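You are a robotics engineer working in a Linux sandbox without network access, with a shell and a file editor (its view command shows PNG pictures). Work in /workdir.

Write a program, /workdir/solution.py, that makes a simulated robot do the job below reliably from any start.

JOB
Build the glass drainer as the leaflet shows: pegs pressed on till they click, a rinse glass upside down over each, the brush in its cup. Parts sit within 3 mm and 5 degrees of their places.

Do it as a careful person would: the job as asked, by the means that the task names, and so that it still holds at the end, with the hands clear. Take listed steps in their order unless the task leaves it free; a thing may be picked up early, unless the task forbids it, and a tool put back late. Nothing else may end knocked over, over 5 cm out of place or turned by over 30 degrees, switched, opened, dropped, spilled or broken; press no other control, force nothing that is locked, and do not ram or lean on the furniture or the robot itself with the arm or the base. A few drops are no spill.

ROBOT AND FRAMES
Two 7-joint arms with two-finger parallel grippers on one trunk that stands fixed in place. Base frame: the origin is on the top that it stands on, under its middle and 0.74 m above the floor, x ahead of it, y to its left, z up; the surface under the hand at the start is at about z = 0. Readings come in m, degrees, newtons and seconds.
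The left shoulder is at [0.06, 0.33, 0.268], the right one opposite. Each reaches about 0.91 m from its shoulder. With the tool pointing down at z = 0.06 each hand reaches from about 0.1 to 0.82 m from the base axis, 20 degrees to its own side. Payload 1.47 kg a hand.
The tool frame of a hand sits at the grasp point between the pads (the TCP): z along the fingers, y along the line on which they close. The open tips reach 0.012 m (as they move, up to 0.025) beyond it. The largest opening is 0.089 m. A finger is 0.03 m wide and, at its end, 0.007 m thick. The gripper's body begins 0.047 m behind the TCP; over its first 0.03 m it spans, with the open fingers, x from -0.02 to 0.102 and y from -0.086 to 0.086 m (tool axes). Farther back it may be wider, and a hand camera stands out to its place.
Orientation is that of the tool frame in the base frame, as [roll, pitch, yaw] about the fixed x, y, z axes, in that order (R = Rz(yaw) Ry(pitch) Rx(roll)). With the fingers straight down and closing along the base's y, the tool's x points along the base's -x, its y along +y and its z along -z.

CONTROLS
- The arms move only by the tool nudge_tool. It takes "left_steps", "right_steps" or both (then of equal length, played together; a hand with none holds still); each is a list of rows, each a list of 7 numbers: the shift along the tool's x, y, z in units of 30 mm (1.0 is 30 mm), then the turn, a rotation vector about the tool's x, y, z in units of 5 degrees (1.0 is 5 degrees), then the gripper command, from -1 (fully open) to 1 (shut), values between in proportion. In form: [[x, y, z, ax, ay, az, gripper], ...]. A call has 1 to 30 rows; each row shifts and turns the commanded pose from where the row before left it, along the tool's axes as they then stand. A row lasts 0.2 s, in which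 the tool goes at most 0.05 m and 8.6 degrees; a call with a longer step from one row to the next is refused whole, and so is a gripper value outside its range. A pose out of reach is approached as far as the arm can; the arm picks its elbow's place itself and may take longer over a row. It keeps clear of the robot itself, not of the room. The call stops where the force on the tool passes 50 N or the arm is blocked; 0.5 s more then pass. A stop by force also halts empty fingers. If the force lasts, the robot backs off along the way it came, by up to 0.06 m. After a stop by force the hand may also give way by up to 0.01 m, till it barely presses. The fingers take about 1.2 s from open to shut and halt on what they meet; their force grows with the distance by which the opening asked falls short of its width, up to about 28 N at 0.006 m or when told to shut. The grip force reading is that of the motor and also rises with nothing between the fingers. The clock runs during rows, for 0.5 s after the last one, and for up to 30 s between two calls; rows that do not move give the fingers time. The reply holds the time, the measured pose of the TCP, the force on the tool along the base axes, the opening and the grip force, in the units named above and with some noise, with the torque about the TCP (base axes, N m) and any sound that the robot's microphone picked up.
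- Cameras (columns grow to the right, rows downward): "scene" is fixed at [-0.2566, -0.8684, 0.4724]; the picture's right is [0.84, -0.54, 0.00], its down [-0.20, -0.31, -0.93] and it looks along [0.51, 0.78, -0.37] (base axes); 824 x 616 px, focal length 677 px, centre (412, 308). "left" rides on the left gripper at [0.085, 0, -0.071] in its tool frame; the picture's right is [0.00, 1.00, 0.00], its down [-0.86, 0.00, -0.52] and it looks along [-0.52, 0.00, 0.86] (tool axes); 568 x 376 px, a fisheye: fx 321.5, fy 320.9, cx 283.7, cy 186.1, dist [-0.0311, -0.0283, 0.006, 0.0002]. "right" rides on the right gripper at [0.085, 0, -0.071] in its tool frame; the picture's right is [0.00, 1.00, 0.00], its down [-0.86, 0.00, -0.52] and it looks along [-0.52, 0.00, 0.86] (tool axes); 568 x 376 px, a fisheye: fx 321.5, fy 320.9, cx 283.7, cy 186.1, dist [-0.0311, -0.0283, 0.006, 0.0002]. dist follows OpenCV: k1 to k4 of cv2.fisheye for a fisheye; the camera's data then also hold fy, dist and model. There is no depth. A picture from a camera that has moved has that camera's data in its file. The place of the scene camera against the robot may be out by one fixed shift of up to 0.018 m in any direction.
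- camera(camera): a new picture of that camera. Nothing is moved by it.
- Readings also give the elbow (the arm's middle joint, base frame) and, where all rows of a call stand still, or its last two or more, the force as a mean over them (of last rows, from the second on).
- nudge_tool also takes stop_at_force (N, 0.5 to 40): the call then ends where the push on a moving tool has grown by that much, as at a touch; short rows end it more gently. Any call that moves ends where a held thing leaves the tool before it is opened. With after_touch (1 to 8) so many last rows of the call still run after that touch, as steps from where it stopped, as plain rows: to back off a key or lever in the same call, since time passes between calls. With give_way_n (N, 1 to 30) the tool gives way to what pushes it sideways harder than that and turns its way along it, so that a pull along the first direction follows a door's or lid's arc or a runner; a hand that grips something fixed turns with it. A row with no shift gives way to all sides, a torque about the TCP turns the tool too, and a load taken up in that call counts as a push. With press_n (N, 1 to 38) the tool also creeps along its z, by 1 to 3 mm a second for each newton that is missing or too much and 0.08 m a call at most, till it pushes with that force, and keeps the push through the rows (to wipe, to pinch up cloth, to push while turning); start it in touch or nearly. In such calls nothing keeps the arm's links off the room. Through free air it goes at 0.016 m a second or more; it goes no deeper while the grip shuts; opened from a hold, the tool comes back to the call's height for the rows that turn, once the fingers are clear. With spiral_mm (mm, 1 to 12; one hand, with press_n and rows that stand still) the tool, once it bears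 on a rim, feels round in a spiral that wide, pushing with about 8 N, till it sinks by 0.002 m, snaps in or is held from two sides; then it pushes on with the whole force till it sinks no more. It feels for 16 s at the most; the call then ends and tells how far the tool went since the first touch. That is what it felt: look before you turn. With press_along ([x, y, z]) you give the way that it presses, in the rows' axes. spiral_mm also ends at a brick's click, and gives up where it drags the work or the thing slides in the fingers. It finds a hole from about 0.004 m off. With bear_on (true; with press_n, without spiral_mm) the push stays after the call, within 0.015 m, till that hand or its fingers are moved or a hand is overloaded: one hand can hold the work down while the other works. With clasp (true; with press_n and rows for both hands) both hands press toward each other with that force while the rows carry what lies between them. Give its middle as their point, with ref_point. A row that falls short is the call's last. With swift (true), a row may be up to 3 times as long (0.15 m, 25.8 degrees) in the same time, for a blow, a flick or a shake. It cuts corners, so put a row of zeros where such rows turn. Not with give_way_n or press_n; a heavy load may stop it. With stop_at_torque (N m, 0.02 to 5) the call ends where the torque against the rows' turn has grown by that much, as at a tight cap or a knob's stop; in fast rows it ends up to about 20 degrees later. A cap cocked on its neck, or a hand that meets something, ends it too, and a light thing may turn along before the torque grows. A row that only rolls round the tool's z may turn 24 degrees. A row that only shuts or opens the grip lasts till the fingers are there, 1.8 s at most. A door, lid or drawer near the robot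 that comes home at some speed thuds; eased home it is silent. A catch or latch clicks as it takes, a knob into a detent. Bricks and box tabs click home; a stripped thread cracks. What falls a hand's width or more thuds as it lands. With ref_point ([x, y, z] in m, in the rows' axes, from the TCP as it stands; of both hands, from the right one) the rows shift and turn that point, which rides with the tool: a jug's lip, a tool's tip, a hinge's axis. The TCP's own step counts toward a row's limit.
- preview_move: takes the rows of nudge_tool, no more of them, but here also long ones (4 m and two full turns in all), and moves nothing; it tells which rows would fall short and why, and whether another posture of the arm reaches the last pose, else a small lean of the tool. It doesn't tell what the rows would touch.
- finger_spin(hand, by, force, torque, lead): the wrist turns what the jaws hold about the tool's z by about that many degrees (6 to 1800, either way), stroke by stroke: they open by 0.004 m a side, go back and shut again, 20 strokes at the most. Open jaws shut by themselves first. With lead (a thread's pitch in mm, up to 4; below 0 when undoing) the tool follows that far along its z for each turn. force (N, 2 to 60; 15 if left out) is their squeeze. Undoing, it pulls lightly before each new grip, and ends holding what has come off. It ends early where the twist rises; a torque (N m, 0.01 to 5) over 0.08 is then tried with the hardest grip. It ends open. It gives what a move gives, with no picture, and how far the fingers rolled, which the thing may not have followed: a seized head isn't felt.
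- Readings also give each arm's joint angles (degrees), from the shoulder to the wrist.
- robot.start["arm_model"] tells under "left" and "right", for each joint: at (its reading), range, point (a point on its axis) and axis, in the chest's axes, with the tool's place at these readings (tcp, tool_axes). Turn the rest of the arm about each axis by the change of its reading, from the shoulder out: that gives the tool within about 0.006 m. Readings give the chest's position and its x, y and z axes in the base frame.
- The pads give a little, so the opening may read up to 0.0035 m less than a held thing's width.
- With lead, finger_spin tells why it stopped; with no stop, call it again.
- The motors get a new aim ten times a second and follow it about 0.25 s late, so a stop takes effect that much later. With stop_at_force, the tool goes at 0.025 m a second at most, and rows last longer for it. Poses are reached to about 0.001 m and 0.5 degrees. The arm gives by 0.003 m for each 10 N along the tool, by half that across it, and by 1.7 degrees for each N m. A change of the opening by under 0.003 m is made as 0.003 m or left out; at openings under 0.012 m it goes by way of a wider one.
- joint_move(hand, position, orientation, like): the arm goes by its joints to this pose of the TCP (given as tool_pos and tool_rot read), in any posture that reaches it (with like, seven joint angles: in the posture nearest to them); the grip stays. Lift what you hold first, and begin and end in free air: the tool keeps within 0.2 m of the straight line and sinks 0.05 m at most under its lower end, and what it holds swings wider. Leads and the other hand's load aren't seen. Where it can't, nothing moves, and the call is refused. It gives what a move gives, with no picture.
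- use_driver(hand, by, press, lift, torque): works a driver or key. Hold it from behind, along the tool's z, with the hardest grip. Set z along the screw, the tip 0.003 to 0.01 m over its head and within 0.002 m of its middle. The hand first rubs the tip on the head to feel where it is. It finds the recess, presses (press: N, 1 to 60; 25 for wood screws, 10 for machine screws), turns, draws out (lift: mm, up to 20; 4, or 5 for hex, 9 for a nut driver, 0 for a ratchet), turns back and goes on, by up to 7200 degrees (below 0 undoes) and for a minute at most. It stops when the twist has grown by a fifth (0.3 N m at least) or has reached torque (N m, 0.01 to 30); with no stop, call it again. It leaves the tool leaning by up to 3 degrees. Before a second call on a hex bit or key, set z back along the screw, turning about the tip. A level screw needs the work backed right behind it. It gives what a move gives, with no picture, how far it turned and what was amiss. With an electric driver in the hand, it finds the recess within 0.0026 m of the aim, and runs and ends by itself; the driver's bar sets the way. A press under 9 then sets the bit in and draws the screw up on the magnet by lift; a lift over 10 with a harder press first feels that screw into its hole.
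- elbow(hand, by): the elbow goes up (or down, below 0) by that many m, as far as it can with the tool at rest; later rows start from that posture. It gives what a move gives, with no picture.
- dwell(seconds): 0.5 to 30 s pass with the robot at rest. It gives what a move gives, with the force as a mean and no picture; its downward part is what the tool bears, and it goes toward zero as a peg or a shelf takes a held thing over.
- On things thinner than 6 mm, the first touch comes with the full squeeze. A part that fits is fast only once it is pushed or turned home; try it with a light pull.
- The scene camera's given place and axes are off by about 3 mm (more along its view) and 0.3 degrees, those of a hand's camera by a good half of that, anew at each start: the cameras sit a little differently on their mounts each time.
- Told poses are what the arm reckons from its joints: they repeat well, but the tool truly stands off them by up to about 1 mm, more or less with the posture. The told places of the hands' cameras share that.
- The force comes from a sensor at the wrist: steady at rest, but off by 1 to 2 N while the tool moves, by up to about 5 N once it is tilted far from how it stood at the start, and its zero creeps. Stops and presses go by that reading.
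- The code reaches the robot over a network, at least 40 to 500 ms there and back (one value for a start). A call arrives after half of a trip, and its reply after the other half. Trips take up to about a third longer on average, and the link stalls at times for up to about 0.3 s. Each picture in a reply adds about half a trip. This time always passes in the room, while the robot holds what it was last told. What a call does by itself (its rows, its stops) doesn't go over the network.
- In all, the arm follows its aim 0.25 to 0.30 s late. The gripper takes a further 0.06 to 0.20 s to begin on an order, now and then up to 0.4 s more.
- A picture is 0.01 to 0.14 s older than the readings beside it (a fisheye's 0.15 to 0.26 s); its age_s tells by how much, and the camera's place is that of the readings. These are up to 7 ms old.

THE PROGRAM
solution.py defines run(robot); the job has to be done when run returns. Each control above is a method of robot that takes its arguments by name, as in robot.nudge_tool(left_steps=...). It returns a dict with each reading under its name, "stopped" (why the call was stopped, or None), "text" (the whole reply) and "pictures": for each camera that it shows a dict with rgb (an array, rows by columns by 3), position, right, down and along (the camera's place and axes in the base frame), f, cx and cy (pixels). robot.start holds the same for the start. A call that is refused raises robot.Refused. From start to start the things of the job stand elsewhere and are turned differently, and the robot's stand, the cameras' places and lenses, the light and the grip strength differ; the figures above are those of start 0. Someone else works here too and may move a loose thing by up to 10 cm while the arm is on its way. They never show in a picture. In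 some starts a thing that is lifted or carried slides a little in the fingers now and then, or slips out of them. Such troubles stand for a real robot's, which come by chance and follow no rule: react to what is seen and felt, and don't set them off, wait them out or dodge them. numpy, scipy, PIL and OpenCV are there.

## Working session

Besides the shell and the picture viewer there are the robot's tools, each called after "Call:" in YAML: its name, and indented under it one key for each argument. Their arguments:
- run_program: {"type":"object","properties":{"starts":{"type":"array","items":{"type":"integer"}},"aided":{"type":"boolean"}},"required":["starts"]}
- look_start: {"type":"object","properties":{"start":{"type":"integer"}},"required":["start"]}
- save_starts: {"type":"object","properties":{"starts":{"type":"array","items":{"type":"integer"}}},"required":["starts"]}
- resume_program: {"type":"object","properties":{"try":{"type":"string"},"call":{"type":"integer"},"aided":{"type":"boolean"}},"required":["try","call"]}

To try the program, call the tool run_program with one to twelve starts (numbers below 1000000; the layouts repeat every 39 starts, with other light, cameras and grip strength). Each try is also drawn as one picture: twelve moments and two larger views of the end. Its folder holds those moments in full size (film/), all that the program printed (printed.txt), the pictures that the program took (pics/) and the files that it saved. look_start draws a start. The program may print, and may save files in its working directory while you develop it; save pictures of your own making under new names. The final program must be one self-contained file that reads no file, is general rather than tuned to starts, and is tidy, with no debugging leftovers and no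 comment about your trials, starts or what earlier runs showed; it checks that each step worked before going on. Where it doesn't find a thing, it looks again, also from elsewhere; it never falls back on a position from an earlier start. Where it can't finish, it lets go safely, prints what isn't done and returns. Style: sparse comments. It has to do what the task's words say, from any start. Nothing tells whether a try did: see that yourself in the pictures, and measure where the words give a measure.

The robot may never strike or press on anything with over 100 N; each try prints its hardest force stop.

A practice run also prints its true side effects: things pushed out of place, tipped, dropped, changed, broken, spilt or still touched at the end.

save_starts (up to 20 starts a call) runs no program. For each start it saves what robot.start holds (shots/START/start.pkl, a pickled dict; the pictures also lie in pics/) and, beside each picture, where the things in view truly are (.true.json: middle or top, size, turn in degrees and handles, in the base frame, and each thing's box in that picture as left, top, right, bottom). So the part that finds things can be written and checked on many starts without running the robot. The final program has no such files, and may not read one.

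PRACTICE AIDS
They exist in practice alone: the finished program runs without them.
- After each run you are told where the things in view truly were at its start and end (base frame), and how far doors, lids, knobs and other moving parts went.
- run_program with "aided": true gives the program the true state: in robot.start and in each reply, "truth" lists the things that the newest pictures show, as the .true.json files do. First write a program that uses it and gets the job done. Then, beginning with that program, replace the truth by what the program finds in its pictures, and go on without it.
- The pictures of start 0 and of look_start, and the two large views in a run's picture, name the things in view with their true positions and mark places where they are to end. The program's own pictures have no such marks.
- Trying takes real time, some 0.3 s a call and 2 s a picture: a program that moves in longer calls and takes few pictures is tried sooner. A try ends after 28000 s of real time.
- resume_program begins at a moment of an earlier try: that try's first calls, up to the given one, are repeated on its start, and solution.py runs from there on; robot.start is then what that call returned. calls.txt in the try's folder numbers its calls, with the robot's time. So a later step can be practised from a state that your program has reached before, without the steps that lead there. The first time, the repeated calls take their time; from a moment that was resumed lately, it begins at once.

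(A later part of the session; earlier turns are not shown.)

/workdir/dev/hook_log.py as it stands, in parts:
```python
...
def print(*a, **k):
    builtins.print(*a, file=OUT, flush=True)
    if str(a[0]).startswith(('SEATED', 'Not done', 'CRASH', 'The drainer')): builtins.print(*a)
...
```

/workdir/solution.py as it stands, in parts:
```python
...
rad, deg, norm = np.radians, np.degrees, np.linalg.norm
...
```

Call:
run_program:
  starts: [74,75,76,77,78,79,80,81,86,97,98,105]

```text
start 74: the program ran to its end; ended at 957 s after 533 calls; force stops 0; side effects: none; picture: runs/030_start74/film.png
truly, at the start (base frame, m): drip pan middle [0.579, 0.409, 0.009], turned 147.0 degrees; rinse glass middle [0.165, 0.208, 0.036], turned 171.0 degrees; rinse glass middle [0.388, -0.018, 0.036], turned -160.0 degrees; rinse glass middle [0.296, 0.228, 0.036], turned 34.0 degrees; glass brush middle [0.091, -0.08, 0.06], turned -17.0 degrees; drying peg middle [0.364, 0.281, 0.014], turned 98.0 degrees; drying peg middle [0.216, 0.364, 0.014], turned 9.0 degrees; drying peg middle [0.504, 0.124, 0.014], turned -141.0 degrees; drainer base middle [0.396, 0.17, 0.024], turned -135.0 degrees; glass drainer leaflet middle [0.628, -0.032, 0.133], turned -133.0 degrees
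truly, at the end (base frame, m): drip pan middle [0.411, 0.185, 0.031], turned 45.0 degrees; rinse glass middle [0.462, 0.235, 0.062], turned -47.0 degrees; rinse glass middle [0.362, 0.136, 0.062], turned -91.0 degrees; rinse glass middle [0.413, 0.186, 0.062], turned -153.0 degrees; glass brush middle [0.316, 0.091, 0.082], turned 100.0 degrees; drying peg middle [0.411, 0.185, 0.054], turned -90.0 degrees; drying peg middle [0.362, 0.136, 0.054], turned -71.0 degrees; drying peg middle [0.461, 0.235, 0.054], turned -61.0 degrees; drainer base middle [0.396, 0.17, 0.024], turned -135.0 degrees; glass drainer leaflet middle [0.628, -0.032, 0.133], turned -133.0 degrees
The drainer is built.

start 75: the program ran to its end; ended at 900 s after 511 calls; force stops 0; side effects: none; picture: runs/030_start75/film.png
truly, at the start (base frame, m): drip pan middle [0.264, 0.465, 0.009], turned -143.0 degrees; rinse glass middle [0.147, 0.232, 0.036], turned 53.0 degrees; rinse glass middle [0.436, 0.133, 0.036], turned 135.0 degrees; rinse glass middle [0.377, 0.015, 0.036], turned 8.0 degrees; glass brush middle [0.146, 0.024, 0.06], turned 107.0 degrees; drying peg middle [0.644, 0.362, 0.014], turned 135.0 degrees; drying peg middle [0.531, 0.473, 0.014], turned -118.0 degrees; drying peg middle [0.662, 0.452, 0.014], turned -110.0 degrees; glass drainer leaflet middle [0.651, 0.041, 0.133], turned -131.0 degrees; drainer base middle [0.396, 0.241, 0.024], turned -135.0 degrees
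truly, at the end (base frame, m): drip pan middle [0.412, 0.257, 0.031], turned -135.0 degrees; rinse glass middle [0.461, 0.306, 0.062], turned 42.0 degrees; rinse glass middle [0.411, 0.256, 0.062], turned -46.0 degrees; rinse glass middle [0.362, 0.207, 0.062], turned -131.0 degrees; glass brush middle [0.316, 0.161, 0.082], turned 150.0 degrees; drying peg middle [0.411, 0.256, 0.054], turned -74.0 degrees; drying peg middle [0.461, 0.306, 0.054], turned -111.0 degrees; drying peg middle [0.362, 0.207, 0.054], turned -159.0 degrees; drainer base middle [0.396, 0.241, 0.024], turned -135.0 degrees
The drainer is built.

start 76: the program ran to its end; ended at 936 s after 516 calls; force stops 0; side effects: none; picture: runs/030_start76/film.png
truly, at the start (base frame, m): drip pan middle [0.466, 0.493, 0.009], turned -45.0 degrees; rinse glass middle [0.228, 0.331, 0.036], turned 172.0 degrees; rinse glass middle [0.316, -0.068, 0.036], turned 133.0 degrees; rinse glass middle [0.404, 0.109, 0.036], turned 127.0 degrees; glass brush middle [0.083, 0.153, 0.06], turned -84.0 degrees; drying peg middle [0.344, 0.358, 0.014], turned -85.0 degrees; drying peg middle [0.613, 0.294, 0.014], turned -101.0 degrees; drying peg middle [0.574, 0.569, 0.014], turned -21.0 degrees; glass drainer leaflet middle [0.597, 0.052, 0.133], turned -140.0 degrees; drainer base middle [0.396, 0.241, 0.024], turned -135.0 degrees
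truly, at the end (base frame, m): drip pan middle [0.411, 0.256, 0.031], turned -135.0 degrees; rinse glass middle [0.462, 0.306, 0.062], turned 167.0 degrees; rinse glass middle [0.411, 0.256, 0.062], turned 59.0 degrees; rinse glass middle [0.363, 0.208, 0.062], turned -55.0 degrees; glass brush middle [0.316, 0.161, 0.082], turned -12.0 degrees; drying peg middle [0.461, 0.306, 0.054], turned 121.0 degrees; drying peg middle [0.411, 0.256, 0.054], turned -105.0 degrees; drying peg middle [0.362, 0.207, 0.054], turned -90.0 degrees
The drainer is built.

start 77: the program ran to its end; ended at 861 s after 482 calls; force stops 0; side effects: none; picture: runs/030_start77/film.png
truly, at the start (base frame, m): drip pan middle [0.389, 0.567, 0.009], turned -123.0 degrees; rinse glass middle [0.266, 0.358, 0.036], turned -146.0 degrees; rinse glass middle [0.122, 0.067, 0.036], turned -93.0 degrees; rinse glass middle [0.175, -0.095, 0.036], turned -78.0 degrees; glass brush middle [0.369, 0.072, 0.06], turned -60.0 degrees; drying peg middle [0.504, 0.399, 0.014], turned 129.0 degrees; drying peg middle [0.412, 0.144, 0.014], turned -93.0 degrees; drying peg middle [0.578, 0.323, 0.014], turned 74.0 degrees; glass drainer leaflet middle [0.542, 0.026, 0.133], turned -134.0 degrees; drainer base middle [0.325, 0.241, 0.024], turned -135.0 degrees
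truly, at the end (base frame, m): drip pan middle [0.341, 0.256, 0.031], turned -135.0 degrees; rinse glass middle [0.341, 0.255, 0.062], turned 178.0 degrees; rinse glass middle [0.39, 0.305, 0.062], turned -76.0 degrees; rinse glass middle [0.293, 0.207, 0.062], turned 105.0 degrees; glass brush middle [0.245, 0.161, 0.082], turned 79.0 degrees; drying peg middle [0.291, 0.207, 0.054], turned -75.0 degrees; drying peg middle [0.39, 0.306, 0.054], turned 60.0 degrees; drying peg middle [0.34, 0.256, 0.054], turned 172.0 degrees; drainer base middle [0.325, 0.241, 0.024], turned -135.0 degrees; glass drainer leaflet middle [0.542, 0.026, 0.133], turned -134.0 degrees
The drainer is built.

start 78: the program ran to its end; ended at 1130 s after 545 calls; force stops 0; side effects: none; picture: runs/030_start78/film.png
truly, at the start (base frame, m): drip pan middle [0.108, 0.174, 0.009], turned 4.0 degrees; rinse glass middle [0.414, -0.245, 0.036], turned 41.0 degrees; rinse glass middle [0.346, -0.406, 0.036], turned 0.0 degrees; rinse glass middle [0.2, -0.418, 0.036], turned 141.0 degrees; glass brush middle [0.306, -0.473, 0.06], turned -98.0 degrees; drying peg middle [0.144, -0.118, 0.014], turned 128.0 degrees; drying peg middle [0.383, -0.137, 0.014], turned 91.0 degrees; drying peg middle [0.145, 0.052, 0.014], turned 164.0 degrees; drainer base middle [0.26, -0.2, 0.024], turned -90.0 degrees; glass drainer leaflet middle [0.593, -0.293, 0.133], turned -89.0 degrees; kitchen roll middle [0.62, -0.78, 0.115], turned -90.0 degrees
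truly, at the end (base frame, m): drip pan middle [0.26, -0.177, 0.031], turned 90.0 degrees; rinse glass middle [0.26, -0.248, 0.062], turned -111.0 degrees; rinse glass middle [0.26, -0.178, 0.062], turned -149.0 degrees; rinse glass middle [0.26, -0.108, 0.062], turned -162.0 degrees; glass brush middle [0.259, -0.313, 0.082], turned -86.0 degrees; drying peg middle [0.26, -0.178, 0.054], turned 74.0 degrees; drying peg middle [0.26, -0.248, 0.054], turned 91.0 degrees; drying peg middle [0.26, -0.108, 0.054], turned 74.0 degrees; drainer base middle [0.26, -0.2, 0.024], turned -90.0 degrees; glass drainer leaflet middle [0.593, -0.293, 0.133], turned -89.0 degrees
The drainer is built.

start 79: the program ran to its end; ended at 1064 s after 559 calls; force stops 0; side effects: none; picture: runs/030_start79/film.png
truly, at the start (base frame, m): drip pan middle [0.708, 0.548, 0.009], turned 39.0 degrees; rinse glass middle [0.174, 0.279, 0.036], turned 66.0 degrees; rinse glass middle [0.28, 0.027, 0.036], turned 54.0 degrees; rinse glass middle [0.109, 0.213, 0.036], turned 47.0 degrees; glass brush middle [0.156, -0.034, 0.06], turned 172.0 degrees; drying peg middle [0.381, 0.394, 0.014], turned -30.0 degrees; drying peg middle [0.23, 0.363, 0.014], turned -91.0 degrees; drying peg middle [0.488, 0.428, 0.014], turned 60.0 degrees; glass drainer leaflet middle [0.629, 0.097, 0.133], turned -127.0 degrees; drainer base middle [0.361, 0.205, 0.024], turned -135.0 degrees
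truly, at the end (base frame, m): drip pan middle [0.377, 0.221, 0.031], turned 45.0 degrees; rinse glass middle [0.377, 0.22, 0.062], turned 81.0 degrees; rinse glass middle [0.327, 0.171, 0.062], turned 105.0 degrees; rinse glass middle [0.426, 0.27, 0.062], turned 66.0 degrees; glass brush middle [0.282, 0.126, 0.082], turned -159.0 degrees; drying peg middle [0.376, 0.221, 0.054], turned -117.0 degrees; drying peg middle [0.426, 0.27, 0.054], turned 71.0 degrees; drying peg middle [0.327, 0.171, 0.054], turned -132.0 degrees; drainer base middle [0.361, 0.205, 0.024], turned -135.0 degrees; glass drainer leaflet middle [0.629, 0.097, 0.133], turned -127.0 degrees
The drainer is built.

start 80: the program ran to its end; ended at 893 s after 433 calls; force stops 0; side effects: none; picture: runs/030_start80/film.png
truly, at the start (base frame, m): drip pan middle [0.592, 0.537, 0.009], turned -123.0 degrees; rinse glass middle [0.18, 0.33, 0.036], turned 147.0 degrees; rinse glass middle [0.309, 0.052, 0.036], turned -145.0 degrees; rinse glass middle [0.159, 0.085, 0.036], turned -67.0 degrees; glass brush middle [0.35, -0.081, 0.06], turned -130.0 degrees; drying peg middle [0.719, 0.416, 0.014], turned 138.0 degrees; drying peg middle [0.357, 0.506, 0.014], turned 36.0 degrees; drying peg middle [0.344, 0.398, 0.014], turned 7.0 degrees; glass drainer leaflet middle [0.669, 0.086, 0.133], turned -134.0 degrees; drainer base middle [0.396, 0.241, 0.024], turned -135.0 degrees
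truly, at the end (base frame, m): drip pan middle [0.411, 0.256, 0.031], turned -135.0 degrees; rinse glass middle [0.461, 0.306, 0.062], turned -29.0 degrees; rinse glass middle [0.362, 0.206, 0.062], turned 32.0 degrees; rinse glass middle [0.412, 0.256, 0.062], turned 17.0 degrees; glass brush middle [0.316, 0.161, 0.082], turned -164.0 degrees; drying peg middle [0.461, 0.306, 0.054], turned 15.0 degrees; drying peg middle [0.411, 0.256, 0.054], turned -15.0 degrees; drying peg middle [0.362, 0.207, 0.054], turned -31.0 degrees; drainer base middle [0.396, 0.241, 0.024], turned -135.0 degrees
The drainer is built.

start 81: the program ran to its end; ended at 825 s after 485 calls; force stops 0; side effects: none; picture: runs/030_start81/film.png
truly, at the start (base frame, m): drip pan middle [0.577, 0.61, 0.009], turned 46.0 degrees; rinse glass middle [0.211, 0.318, 0.036], turned -157.0 degrees; rinse glass middle [0.445, 0.188, 0.036], turned -44.0 degrees; rinse glass middle [0.354, 0.453, 0.036], turned -90.0 degrees; glass brush middle [0.196, -0.059, 0.06], turned 68.0 degrees; drying peg middle [0.774, 0.45, 0.014], turned -35.0 degrees; drying peg middle [0.617, 0.292, 0.014], turned 59.0 degrees; drying peg middle [0.294, 0.53, 0.014], turned 77.0 degrees; glass drainer leaflet middle [0.52, 0.007, 0.133], turned -142.0 degrees; drainer base middle [0.361, 0.276, 0.024], turned -135.0 degrees
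truly, at the end (base frame, m): drip pan middle [0.377, 0.292, 0.031], turned 45.0 degrees; rinse glass middle [0.376, 0.292, 0.062], turned 63.0 degrees; rinse glass middle [0.326, 0.242, 0.062], turned 103.0 degrees; rinse glass middle [0.426, 0.341, 0.062], turned 134.0 degrees; glass brush middle [0.281, 0.197, 0.082], turned -175.0 degrees; drying peg middle [0.425, 0.341, 0.054], turned 59.0 degrees; drying peg middle [0.327, 0.242, 0.054], turned 45.0 degrees; drying peg middle [0.376, 0.292, 0.054], turned 60.0 degrees; drainer base middle [0.36, 0.276, 0.024], turned -135.0 degrees
The drainer is built.

start 86: the program ran to its end; ended at 831 s after 460 calls; force stops 0; side effects: none; picture: runs/030_start86/film.png
truly, at the start (base frame, m): drip pan middle [0.531, 0.265, 0.009], turned 125.0 degrees; rinse glass middle [0.205, 0.25, 0.036], turned 66.0 degrees; rinse glass middle [0.061, 0.152, 0.036], turned -10.0 degrees; rinse glass middle [0.108, -0.141, 0.036], turned 123.0 degrees; glass brush middle [0.119, 0.08, 0.06], turned -156.0 degrees; drying peg middle [0.57, 0.408, 0.014], turned 135.0 degrees; drying peg middle [0.335, 0.296, 0.014], turned 60.0 degrees; drying peg middle [0.678, 0.465, 0.014], turned -116.0 degrees; drainer base middle [0.361, 0.134, 0.024], turned -135.0 degrees; glass drainer leaflet middle [0.607, 0.007, 0.133], turned -133.0 degrees
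truly, at the end (base frame, m): drip pan middle [0.377, 0.15, 0.031], turned 45.0 degrees; rinse glass middle [0.377, 0.149, 0.062], turned 40.0 degrees; rinse glass middle [0.425, 0.199, 0.062], turned 80.0 degrees; rinse glass middle [0.326, 0.101, 0.062], turned 1.0 degrees; glass brush middle [0.281, 0.054, 0.082], turned -173.0 degrees; drying peg middle [0.327, 0.1, 0.054], turned -1.0 degrees; drying peg middle [0.426, 0.199, 0.054], turned -43.0 degrees; drying peg middle [0.376, 0.15, 0.054], turned 30.0 degrees; drainer base middle [0.361, 0.134, 0.024], turned -135.0 degrees; glass drainer leaflet middle [0.607, 0.007, 0.133], turned -133.0 degrees
The drainer is built.

start 97: the program ran to its end; ended at 1072 s after 538 calls; force stops 0; side effects: none; picture: runs/030_start97/film.png
truly, at the start (base frame, m): drip pan middle [0.416, 0.465, 0.009], turned -46.0 degrees; rinse glass middle [0.132, -0.077, 0.036], turned -162.0 degrees; rinse glass middle [0.149, 0.228, 0.036], turned -20.0 degrees; rinse glass middle [0.016, 0.169, 0.036], turned -140.0 degrees; glass brush middle [0.136, -0.203, 0.06], turned 18.0 degrees; drying peg middle [0.233, 0.34, 0.014], turned 152.0 degrees; drying peg middle [0.384, 0.32, 0.014], turned -101.0 degrees; drying peg middle [0.439, 0.269, 0.014], turned -152.0 degrees; glass drainer leaflet middle [0.512, 0.061, 0.133], turned -120.0 degrees; drainer base middle [0.254, 0.17, 0.024], turned -135.0 degrees
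truly, at the end (base frame, m): drip pan middle [0.27, 0.185, 0.031], turned -135.0 degrees; rinse glass middle [0.269, 0.185, 0.062], turned -120.0 degrees; rinse glass middle [0.32, 0.234, 0.062], turned 75.0 degrees; rinse glass middle [0.221, 0.136, 0.062], turned -55.0 degrees; glass brush middle [0.175, 0.091, 0.082], turned -90.0 degrees; drying peg middle [0.32, 0.235, 0.054], turned 45.0 degrees; drying peg middle [0.27, 0.185, 0.054], turned -179.0 degrees; drying peg middle [0.221, 0.136, 0.054], turned -175.0 degrees; drainer base middle [0.255, 0.17, 0.024], turned -135.0 degrees; glass drainer leaflet middle [0.512, 0.061, 0.133], turned -120.0 degrees
The drainer is built.

start 98: the program ran to its end; ended at 1190 s after 552 calls; force stops 0; side effects: none; picture: runs/030_start98/film.png
truly, at the start (base frame, m): drip pan middle [0.469, 0.532, 0.009], turned 23.0 degrees; rinse glass middle [0.516, 0.066, 0.036], turned -138.0 degrees; rinse glass middle [0.236, 0.23, 0.036], turned -130.0 degrees; rinse glass middle [0.217, -0.049, 0.036], turned -48.0 degrees; glass brush middle [0.045, 0.193, 0.06], turned -40.0 degrees; drying peg middle [0.689, 0.362, 0.014], turned -67.0 degrees; drying peg middle [0.319, 0.292, 0.014], turned -8.0 degrees; drying peg middle [0.583, 0.268, 0.014], turned -28.0 degrees; drainer base middle [0.396, 0.17, 0.024], turned -135.0 degrees; glass drainer leaflet middle [0.562, -0.117, 0.133], turned -132.0 degrees
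truly, at the end (base frame, m): drip pan middle [0.411, 0.184, 0.031], turned 45.0 degrees; rinse glass middle [0.362, 0.136, 0.062], turned 39.0 degrees; rinse glass middle [0.461, 0.235, 0.062], turned -84.0 degrees; rinse glass middle [0.411, 0.185, 0.062], turned 73.0 degrees; glass brush middle [0.317, 0.091, 0.082], turned -94.0 degrees; drying peg middle [0.412, 0.185, 0.054], turned 105.0 degrees; drying peg middle [0.461, 0.235, 0.054], turned 75.0 degrees; drying peg middle [0.362, 0.136, 0.054], turned 91.0 degrees; drainer base middle [0.396, 0.17, 0.024], turned -135.0 degrees; glass drainer leaflet middle [0.562, -0.117, 0.133], turned -132.0 degrees
The drainer is built.

start 105: the program ran to its end; ended at 872 s after 501 calls; force stops 0; side effects: none; picture: runs/030_start105/film.png
truly, at the start (base frame, m): drip pan middle [0.057, 0.544, 0.009], turned 101.0 degrees; rinse glass middle [0.494, 0.008, 0.036], turned -89.0 degrees; rinse glass middle [0.215, 0.034, 0.036], turned 6.0 degrees; rinse glass middle [0.391, 0.247, 0.036], turned -113.0 degrees; glass brush middle [0.322, -0.099, 0.06], turned 76.0 degrees; drying peg middle [0.26, 0.511, 0.014], turned -146.0 degrees; drying peg middle [0.347, 0.6, 0.014], turned 73.0 degrees; drying peg middle [0.151, 0.263, 0.014], turned -79.0 degrees; glass drainer leaflet middle [0.548, 0.31, 0.133], turned -89.0 degrees; drainer base middle [0.26, 0.3, 0.024], turned -90.0 degrees; kitchen roll middle [0.62, -0.28, 0.115], turned -90.0 degrees
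truly, at the end (base frame, m): drip pan middle [0.261, 0.323, 0.031], turned 90.0 degrees; rinse glass middle [0.261, 0.253, 0.062], turned -144.0 degrees; rinse glass middle [0.26, 0.322, 0.062], turned -35.0 degrees; rinse glass middle [0.261, 0.392, 0.062], turned 62.0 degrees; glass brush middle [0.259, 0.188, 0.082], turned 121.0 degrees; drying peg middle [0.26, 0.392, 0.054], turned 104.0 degrees; drying peg middle [0.26, 0.252, 0.054], turned -86.0 degrees; drying peg middle [0.26, 0.322, 0.054], turned -60.0 degrees
The drainer is built.
```

```bash
cd /workdir && cat src/*.py | cmp - solution.py && cmp solution.py runs/030_start74/solution.py && echo "solution.py is the file that was run" && cp solution.py /tmp/solution_030.py && rm -rf /tmp/src_ctx9 && cp -r src /tmp/src_ctx9
cat > dev/measure.py <<'E'
import numpy as np
def check(name, base, yaw, pan, pyaw, glasses, brush, pegs):
    u=np.array([np.cos(np.radians(yaw)),np.sin(np.radians(yaw))]); at=lambda x:np.array(base)+x*u
    pins=[at(x) for x in (-.092,-.022,.048)]
    off=lambda ps:[min(np.linalg.norm(np.array(p)-q) for p in ps)*1000 for q in pins]
    print(name,'pan %.1f mm %.0f deg'%(np.linalg.norm(pan-at(-.022))*1000,abs((pyaw-yaw+90)%180-90)),'| pegs %.1f'%max(off(pegs)),'| glasses %.1f'%max(off(glasses)),'| brush %.1f'%(np.linalg.norm(brush-at(.1125))*1000))
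if __name__=='__main__':
    check(74,(.396,.17),-135,(.411,.185),45,[(.462,.235),(.362,.136),(.413,.186)],(.316,.091),[(.411,.185),(.362,.136),(.461,.235)])
    check(75,(.396,.241),-135,(.412,.257),-135,[(.461,.306),(.411,.256),(.362,.207)],(.316,.161),[(.411,.256),(.461,.306),(.362,.207)])
    check(76,(.396,.241),-135,(.411,.256),-135,[(.462,.306),(.411,.256),(.363,.208)],(.316,.161),[(.461,.306),(.411,.256),(.362,.207)])
    check(77,(.325,.241),-135,(.341,.256),-135,[(.341,.255),(.39,.305),(.293,.207)],(.245,.161),[(.291,.207),(.39,.306),(.34,.256)])
    check(78,(.26,-.2),-90,(.26,-.177),90,[(.26,-.248),(.26,-.178),(.26,-.108)],(.259,-.313),[(.26,-.178),(.26,-.248),(.26,-.108)])
    check(79,(.361,.205),-135,(.377,.221),45,[(.377,.22),(.327,.171),(.426,.27)],(.282,.126),[(.376,.221),(.426,.27),(.327,.171)])
    check(80,(.396,.241),-135,(.411,.256),-135,[(.461,.306),(.362,.206),(.412,.256)],(.316,.161),[(.461,.306),(.411,.256),(.362,.207)])
    check(81,(.36,.276),-135,(.377,.292),45,[(.376,.292),(.326,.242),(.426,.341)],(.281,.197),[(.425,.341),(.327,.242),(.376,.292)])
    check(86,(.361,.134),-135,(.377,.15),45,[(.377,.149),(.425,.199),(.326,.101)],(.281,.054),[(.327,.1),(.426,.199),(.376,.15)])
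    check(97,(.255,.17),-135,(.27,.185),-135,[(.269,.185),(.32,.234),(.221,.136)],(.175,.091),[(.32,.235),(.27,.185),(.221,.136)])
    check(98,(.396,.17),-135,(.411,.184),45,[(.362,.136),(.461,.235),(.411,.185)],(.317,.091),[(.412,.185),(.461,.235),(.362,.136)])
    check(105,(.26,.3),-90,(.261,.323),90,[(.261,.253),(.26,.322),(.261,.392)],(.259,.188),[(.26,.392),(.26,.252),(.26,.322)])
E
python3 dev/measure.py; ls runs/030_start74 runs/030_start74/film; tail -3 runs/030_start74/calls.txt
```

```text
solution.py is the file that was run
74 pan 0.8 mm 0 deg | pegs 0.8 | glasses 1.5 | brush 0.7
75 pan 0.6 mm 0 deg | pegs 0.8 | glasses 0.8 | brush 0.6
76 pan 0.8 mm 0 deg | pegs 0.8 | glasses 1.3 | brush 0.6
77 pan 0.7 mm 0 deg | pegs 0.8 | glasses 1.9 | brush 0.6
78 pan 1.0 mm 0 deg | pegs 0.0 | glasses 0.0 | brush 1.1
79 pan 0.6 mm 0 deg | pegs 0.7 | glasses 0.7 | brush 0.8
80 pan 0.8 mm 0 deg | pegs 0.8 | glasses 1.1 | brush 0.6
81 pan 1.5 mm 0 deg | pegs 0.9 | glasses 0.9 | brush 0.8
86 pan 0.6 mm 0 deg | pegs 0.7 | glasses 1.4 | brush 0.6
97 pan 0.8 mm 0 deg | pegs 0.8 | glasses 1.7 | brush 0.7
98 pan 1.7 mm 0 deg | pegs 0.7 | glasses 0.8 | brush 0.8
105 pan 1.4 mm 0 deg | pegs 0.0 | glasses 1.4 | brush 1.1
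runs/030_start74:
calls.txt
film
film.png
pics
printed.txt
solution.py

runs/030_start74/film:
00_0s.png
01_22s.png
02_60s.png
03_87s.png
04_117s.png
05_201s.png
06_259s.png
07_377s.png
08_507s.png
09_627s.png
10_872s.png
11_957s.png
529 954.6 s dwell
530 954.7 s camera
531 956.9 s joint_move
```

View /workdir/runs/030_start98/film.png

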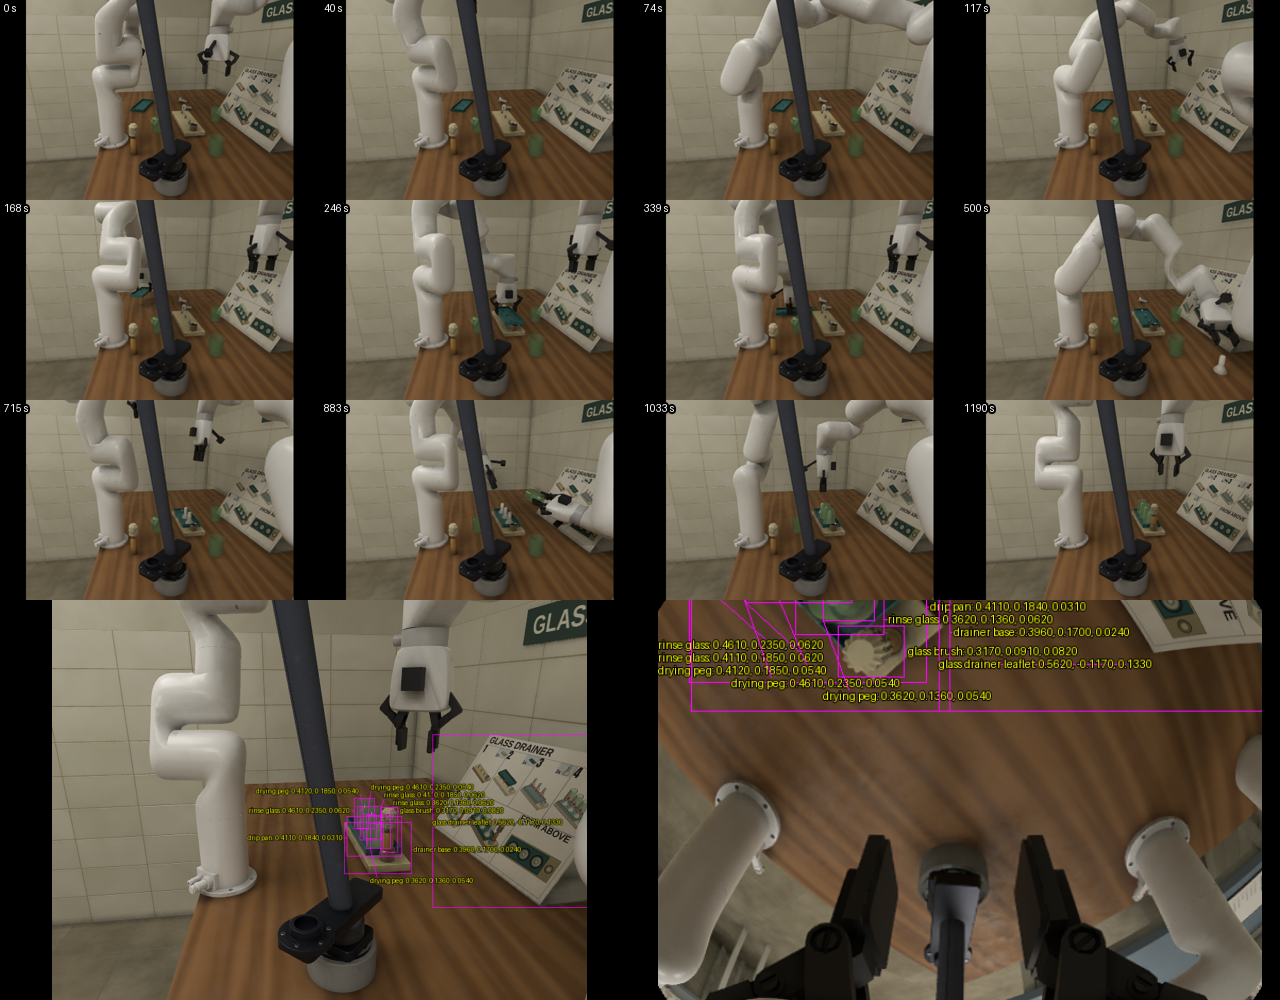

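```bash
cd /workdir && cmp solution.py /tmp/solution_030.py && echo same && wc -l solution.py && ls runs | tail -20 && for d in runs/030_*; do echo "== $d: $(wc -l < $d/calls.txt) calls"; cat $d/printed.txt | head -20; done
```

```text
same
2131 solution.py
028_start36
028_start37
029_start1
029_start22
029_start27
029_start29
029_start35
029_start37
030_start105
030_start74
030_start75
030_start76
030_start77
030_start78
030_start79
030_start80
030_start81
030_start86
030_start97
030_start98
== runs/030_start105: 499 calls
The drainer is built.
== runs/030_start74: 531 calls
The drainer is built.
== runs/030_start75: 509 calls
The drainer is built.
== runs/030_start76: 514 calls
The drainer is built.
== runs/030_start77: 478 calls
The drainer is built.
== runs/030_start78: 543 calls
The drainer is built.
== runs/030_start79: 557 calls
The drainer is built.
== runs/030_start80: 433 calls
The drainer is built.
== runs/030_start81: 482 calls
The drainer is built.
== runs/030_start86: 460 calls
The drainer is built.
== runs/030_start97: 536 calls
The drainer is built.
== runs/030_start98: 552 calls
The drainer is built.
```

```bash
cd /workdir && grep -nE "open\(|pickle|np\.load|imread|imwrite|truth|\.json|TODO|debug|DEBUG|start [0-9]|run [0-9]" solution.py | head -20; echo ---; grep -n "print(" solution.py; echo ---; grep -cE "^\s*#" solution.py; grep -nE "#" solution.py | head -60; echo ---; sed -n 1,60p runs/030_start98/calls.txt | cut -c1-160
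```

```text
---
2125:            print(f"Not done: {left} ({trouble or 'it would not stay in place'})")
2127:            print(f"The drainer is built, but not checked: {trouble}" if trouble else "The drainer is built.")
---
22
20:# ---------------------------------------------------------------- poses
100:# ---------------------------------------------------------------- arm kinematics
195:# ---------------------------------------------------------------- the kit (m; origins at the foot's middle)
270:# Solids that the arms keep off: pose, half sizes, and the radius added round the z axis.
289:# Balls (x, y, z, radius) that stand for a thing while it is carried.
298:# The ways in which a thing can rest on the bench, as its lean in degrees.
301:# Where the parts go, in the base's frame and in the leaflet's order.
343:# ---------------------------------------------------------------- grips
423:# ---------------------------------------------------------------- the robot's shape and free space
425:# Capsules of the right arm (link, end, end, radius); the left arm is its mirror image.
564:        # Over the first joint's axis joint_move may come out in another posture.
568:# ---------------------------------------------------------------- planning
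721:# ---------------------------------------------------------------- ways to get a part to its seat
914:# ---------------------------------------------------------------- pictures
975:        # Shade and glare on the bench move its chroma along a line; green is the way off that line.
1033:# ---------------------------------------------------------------- the bench and what stands on it
1135:# ---------------------------------------------------------------- moving the arms
1320:# ---------------------------------------------------------------- fitting shapes to pictures
1448:# ---------------------------------------------------------------- finding things
1486:            filled *= 1.5  # the bench shows through it
1689:# ---------------------------------------------------------------- looking
1806:        # A small shift is as likely the camera's error as a slide.
1873:# ---------------------------------------------------------------- the job
---
1 4.1 s nudge_tool
2 5.5 s dwell
3 5.9 s camera
4 8.4 s nudge_tool
5 9.8 s dwell
6 10.2 s camera
7 14.8 s joint_move
8 16.2 s dwell
9 16.6 s camera
10 20.1 s joint_move
11 21.7 s joint_move
12 24.1 s joint_move
13 26.4 s joint_move
14 27.8 s dwell
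15 28.3 s camera
16 33.2 s joint_move
17 35.0 s joint_move
18 36.5 s joint_move
19 38.1 s joint_move
20 40.0 s joint_move
21 41.6 s joint_move
22 43.6 s joint_move
23 45.6 s joint_move
24 47.0 s dwell
25 47.4 s camera
26 50.0 s joint_move
27 51.4 s dwell
28 52.7 s joint_move
29 54.3 s joint_move
30 55.9 s joint_move
31 57.3 s dwell
32 57.7 s camera
33 63.2 s joint_move
34 65.2 s joint_move
35 66.9 s joint_move
36 68.7 s joint_move
37 70.6 s joint_move
38 72.5 s joint_move
39 74.1 s joint_move
40 75.9 s joint_move
41 77.6 s joint_move
42 80.2 s joint_move
43 81.6 s dwell
44 82.0 s camera
45 85.4 s joint_move
46 87.0 s joint_move
47 88.5 s dwell
48 88.9 s camera
49 93.5 s joint_move
50 95.8 s joint_move
51 97.2 s dwell
52 97.7 s camera
53 101.0 s joint_move
54 102.6 s joint_move
55 104.0 s dwell
56 104.4 s camera
57 108.5 s joint_move
58 110.3 s joint_move
59 111.7 s dwell
60 112.2 s camera
```

```bash
cd /workdir && ls runs | sed 's/.*start//' | sort -n | uniq | tr '\n' ' '; echo; ls shots | sort -n | tr '\n' ' '; echo; cat dev/measure.py; df -h /workdir | tail -1
```

```text
0 1 2 3 4 5 6 7 8 9 10 11 12 13 14 15 16 17 18 19 20 21 22 23 24 25 26 27 28 29 30 31 32 33 34 35 36 37 38 74 75 76 77 78 79 80 81 86 97 98 105 
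0 1 2 3 4 5 6 7 8 9 10 11 12 13 14 15 16 17 18 19 20 21 22 23 24 25 26 27 28 29 30 31 32 33 34 35 36 37 38 
import numpy as np
def check(name, base, yaw, pan, pyaw, glasses, brush, pegs):
    u=np.array([np.cos(np.radians(yaw)),np.sin(np.radians(yaw))]); at=lambda x:np.array(base)+x*u
    pins=[at(x) for x in (-.092,-.022,.048)]
    off=lambda ps:[min(np.linalg.norm(np.array(p)-q) for p in ps)*1000 for q in pins]
    print(name,'pan %.1f mm %.0f deg'%(np.linalg.norm(pan-at(-.022))*1000,abs((pyaw-yaw+90)%180-90)),'| pegs %.1f'%max(off(pegs)),'| glasses %.1f'%max(off(glasses)),'| brush %.1f'%(np.linalg.norm(brush-at(.1125))*1000))
if __name__=='__main__':
    check(74,(.396,.17),-135,(.411,.185),45,[(.462,.235),(.362,.136),(.413,.186)],(.316,.091),[(.411,.185),(.362,.136),(.461,.235)])
    check(75,(.396,.241),-135,(.412,.257),-135,[(.461,.306),(.411,.256),(.362,.207)],(.316,.161),[(.411,.256),(.461,.306),(.362,.207)])
    check(76,(.396,.241),-135,(.411,.256),-135,[(.462,.306),(.411,.256),(.363,.208)],(.316,.161),[(.461,.306),(.411,.256),(.362,.207)])
    check(77,(.325,.241),-135,(.341,.256),-135,[(.341,.255),(.39,.305),(.293,.207)],(.245,.161),[(.291,.207),(.39,.306),(.34,.256)])
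    check(78,(.26,-.2),-90,(.26,-.177),90,[(.26,-.248),(.26,-.178),(.26,-.108)],(.259,-.313),[(.26,-.178),(.26,-.248),(.26,-.108)])
    check(79,(.361,.205),-135,(.377,.221),45,[(.377,.22),(.327,.171),(.426,.27)],(.282,.126),[(.376,.221),(.426,.27),(.327,.171)])
    check(80,(.396,.241),-135,(.411,.256),-135,[(.461,.306),(.362,.206),(.412,.256)],(.316,.161),[(.461,.306),(.411,.256),(.362,.207)])
    check(81,(.36,.276),-135,(.377,.292),45,[(.376,.292),(.326,.242),(.426,.341)],(.281,.197),[(.425,.341),(.327,.242),(.376,.292)])
    check(86,(.361,.134),-135,(.377,.15),45,[(.377,.149),(.425,.199),(.326,.101)],(.281,.054),[(.327,.1),(.426,.199),(.376,.15)])
    check(97,(.255,.17),-135,(.27,.185),-135,[(.269,.185),(.32,.234),(.221,.136)],(.175,.091),[(.32,.235),(.27,.185),(.221,.136)])
    check(98,(.396,.17),-135,(.411,.184),45,[(.362,.136),(.461,.235),(.411,.185)],(.317,.091),[(.412,.185),(.461,.235),(.362,.136)])
    check(105,(.26,.3),-90,(.261,.323),90,[(.261,.253),(.26,.322),(.261,.392)],(.259,.188),[(.26,.392),(.26,.252),(.26,.322)])
/dev/vda        252G  4.7G   77G   6% /
```

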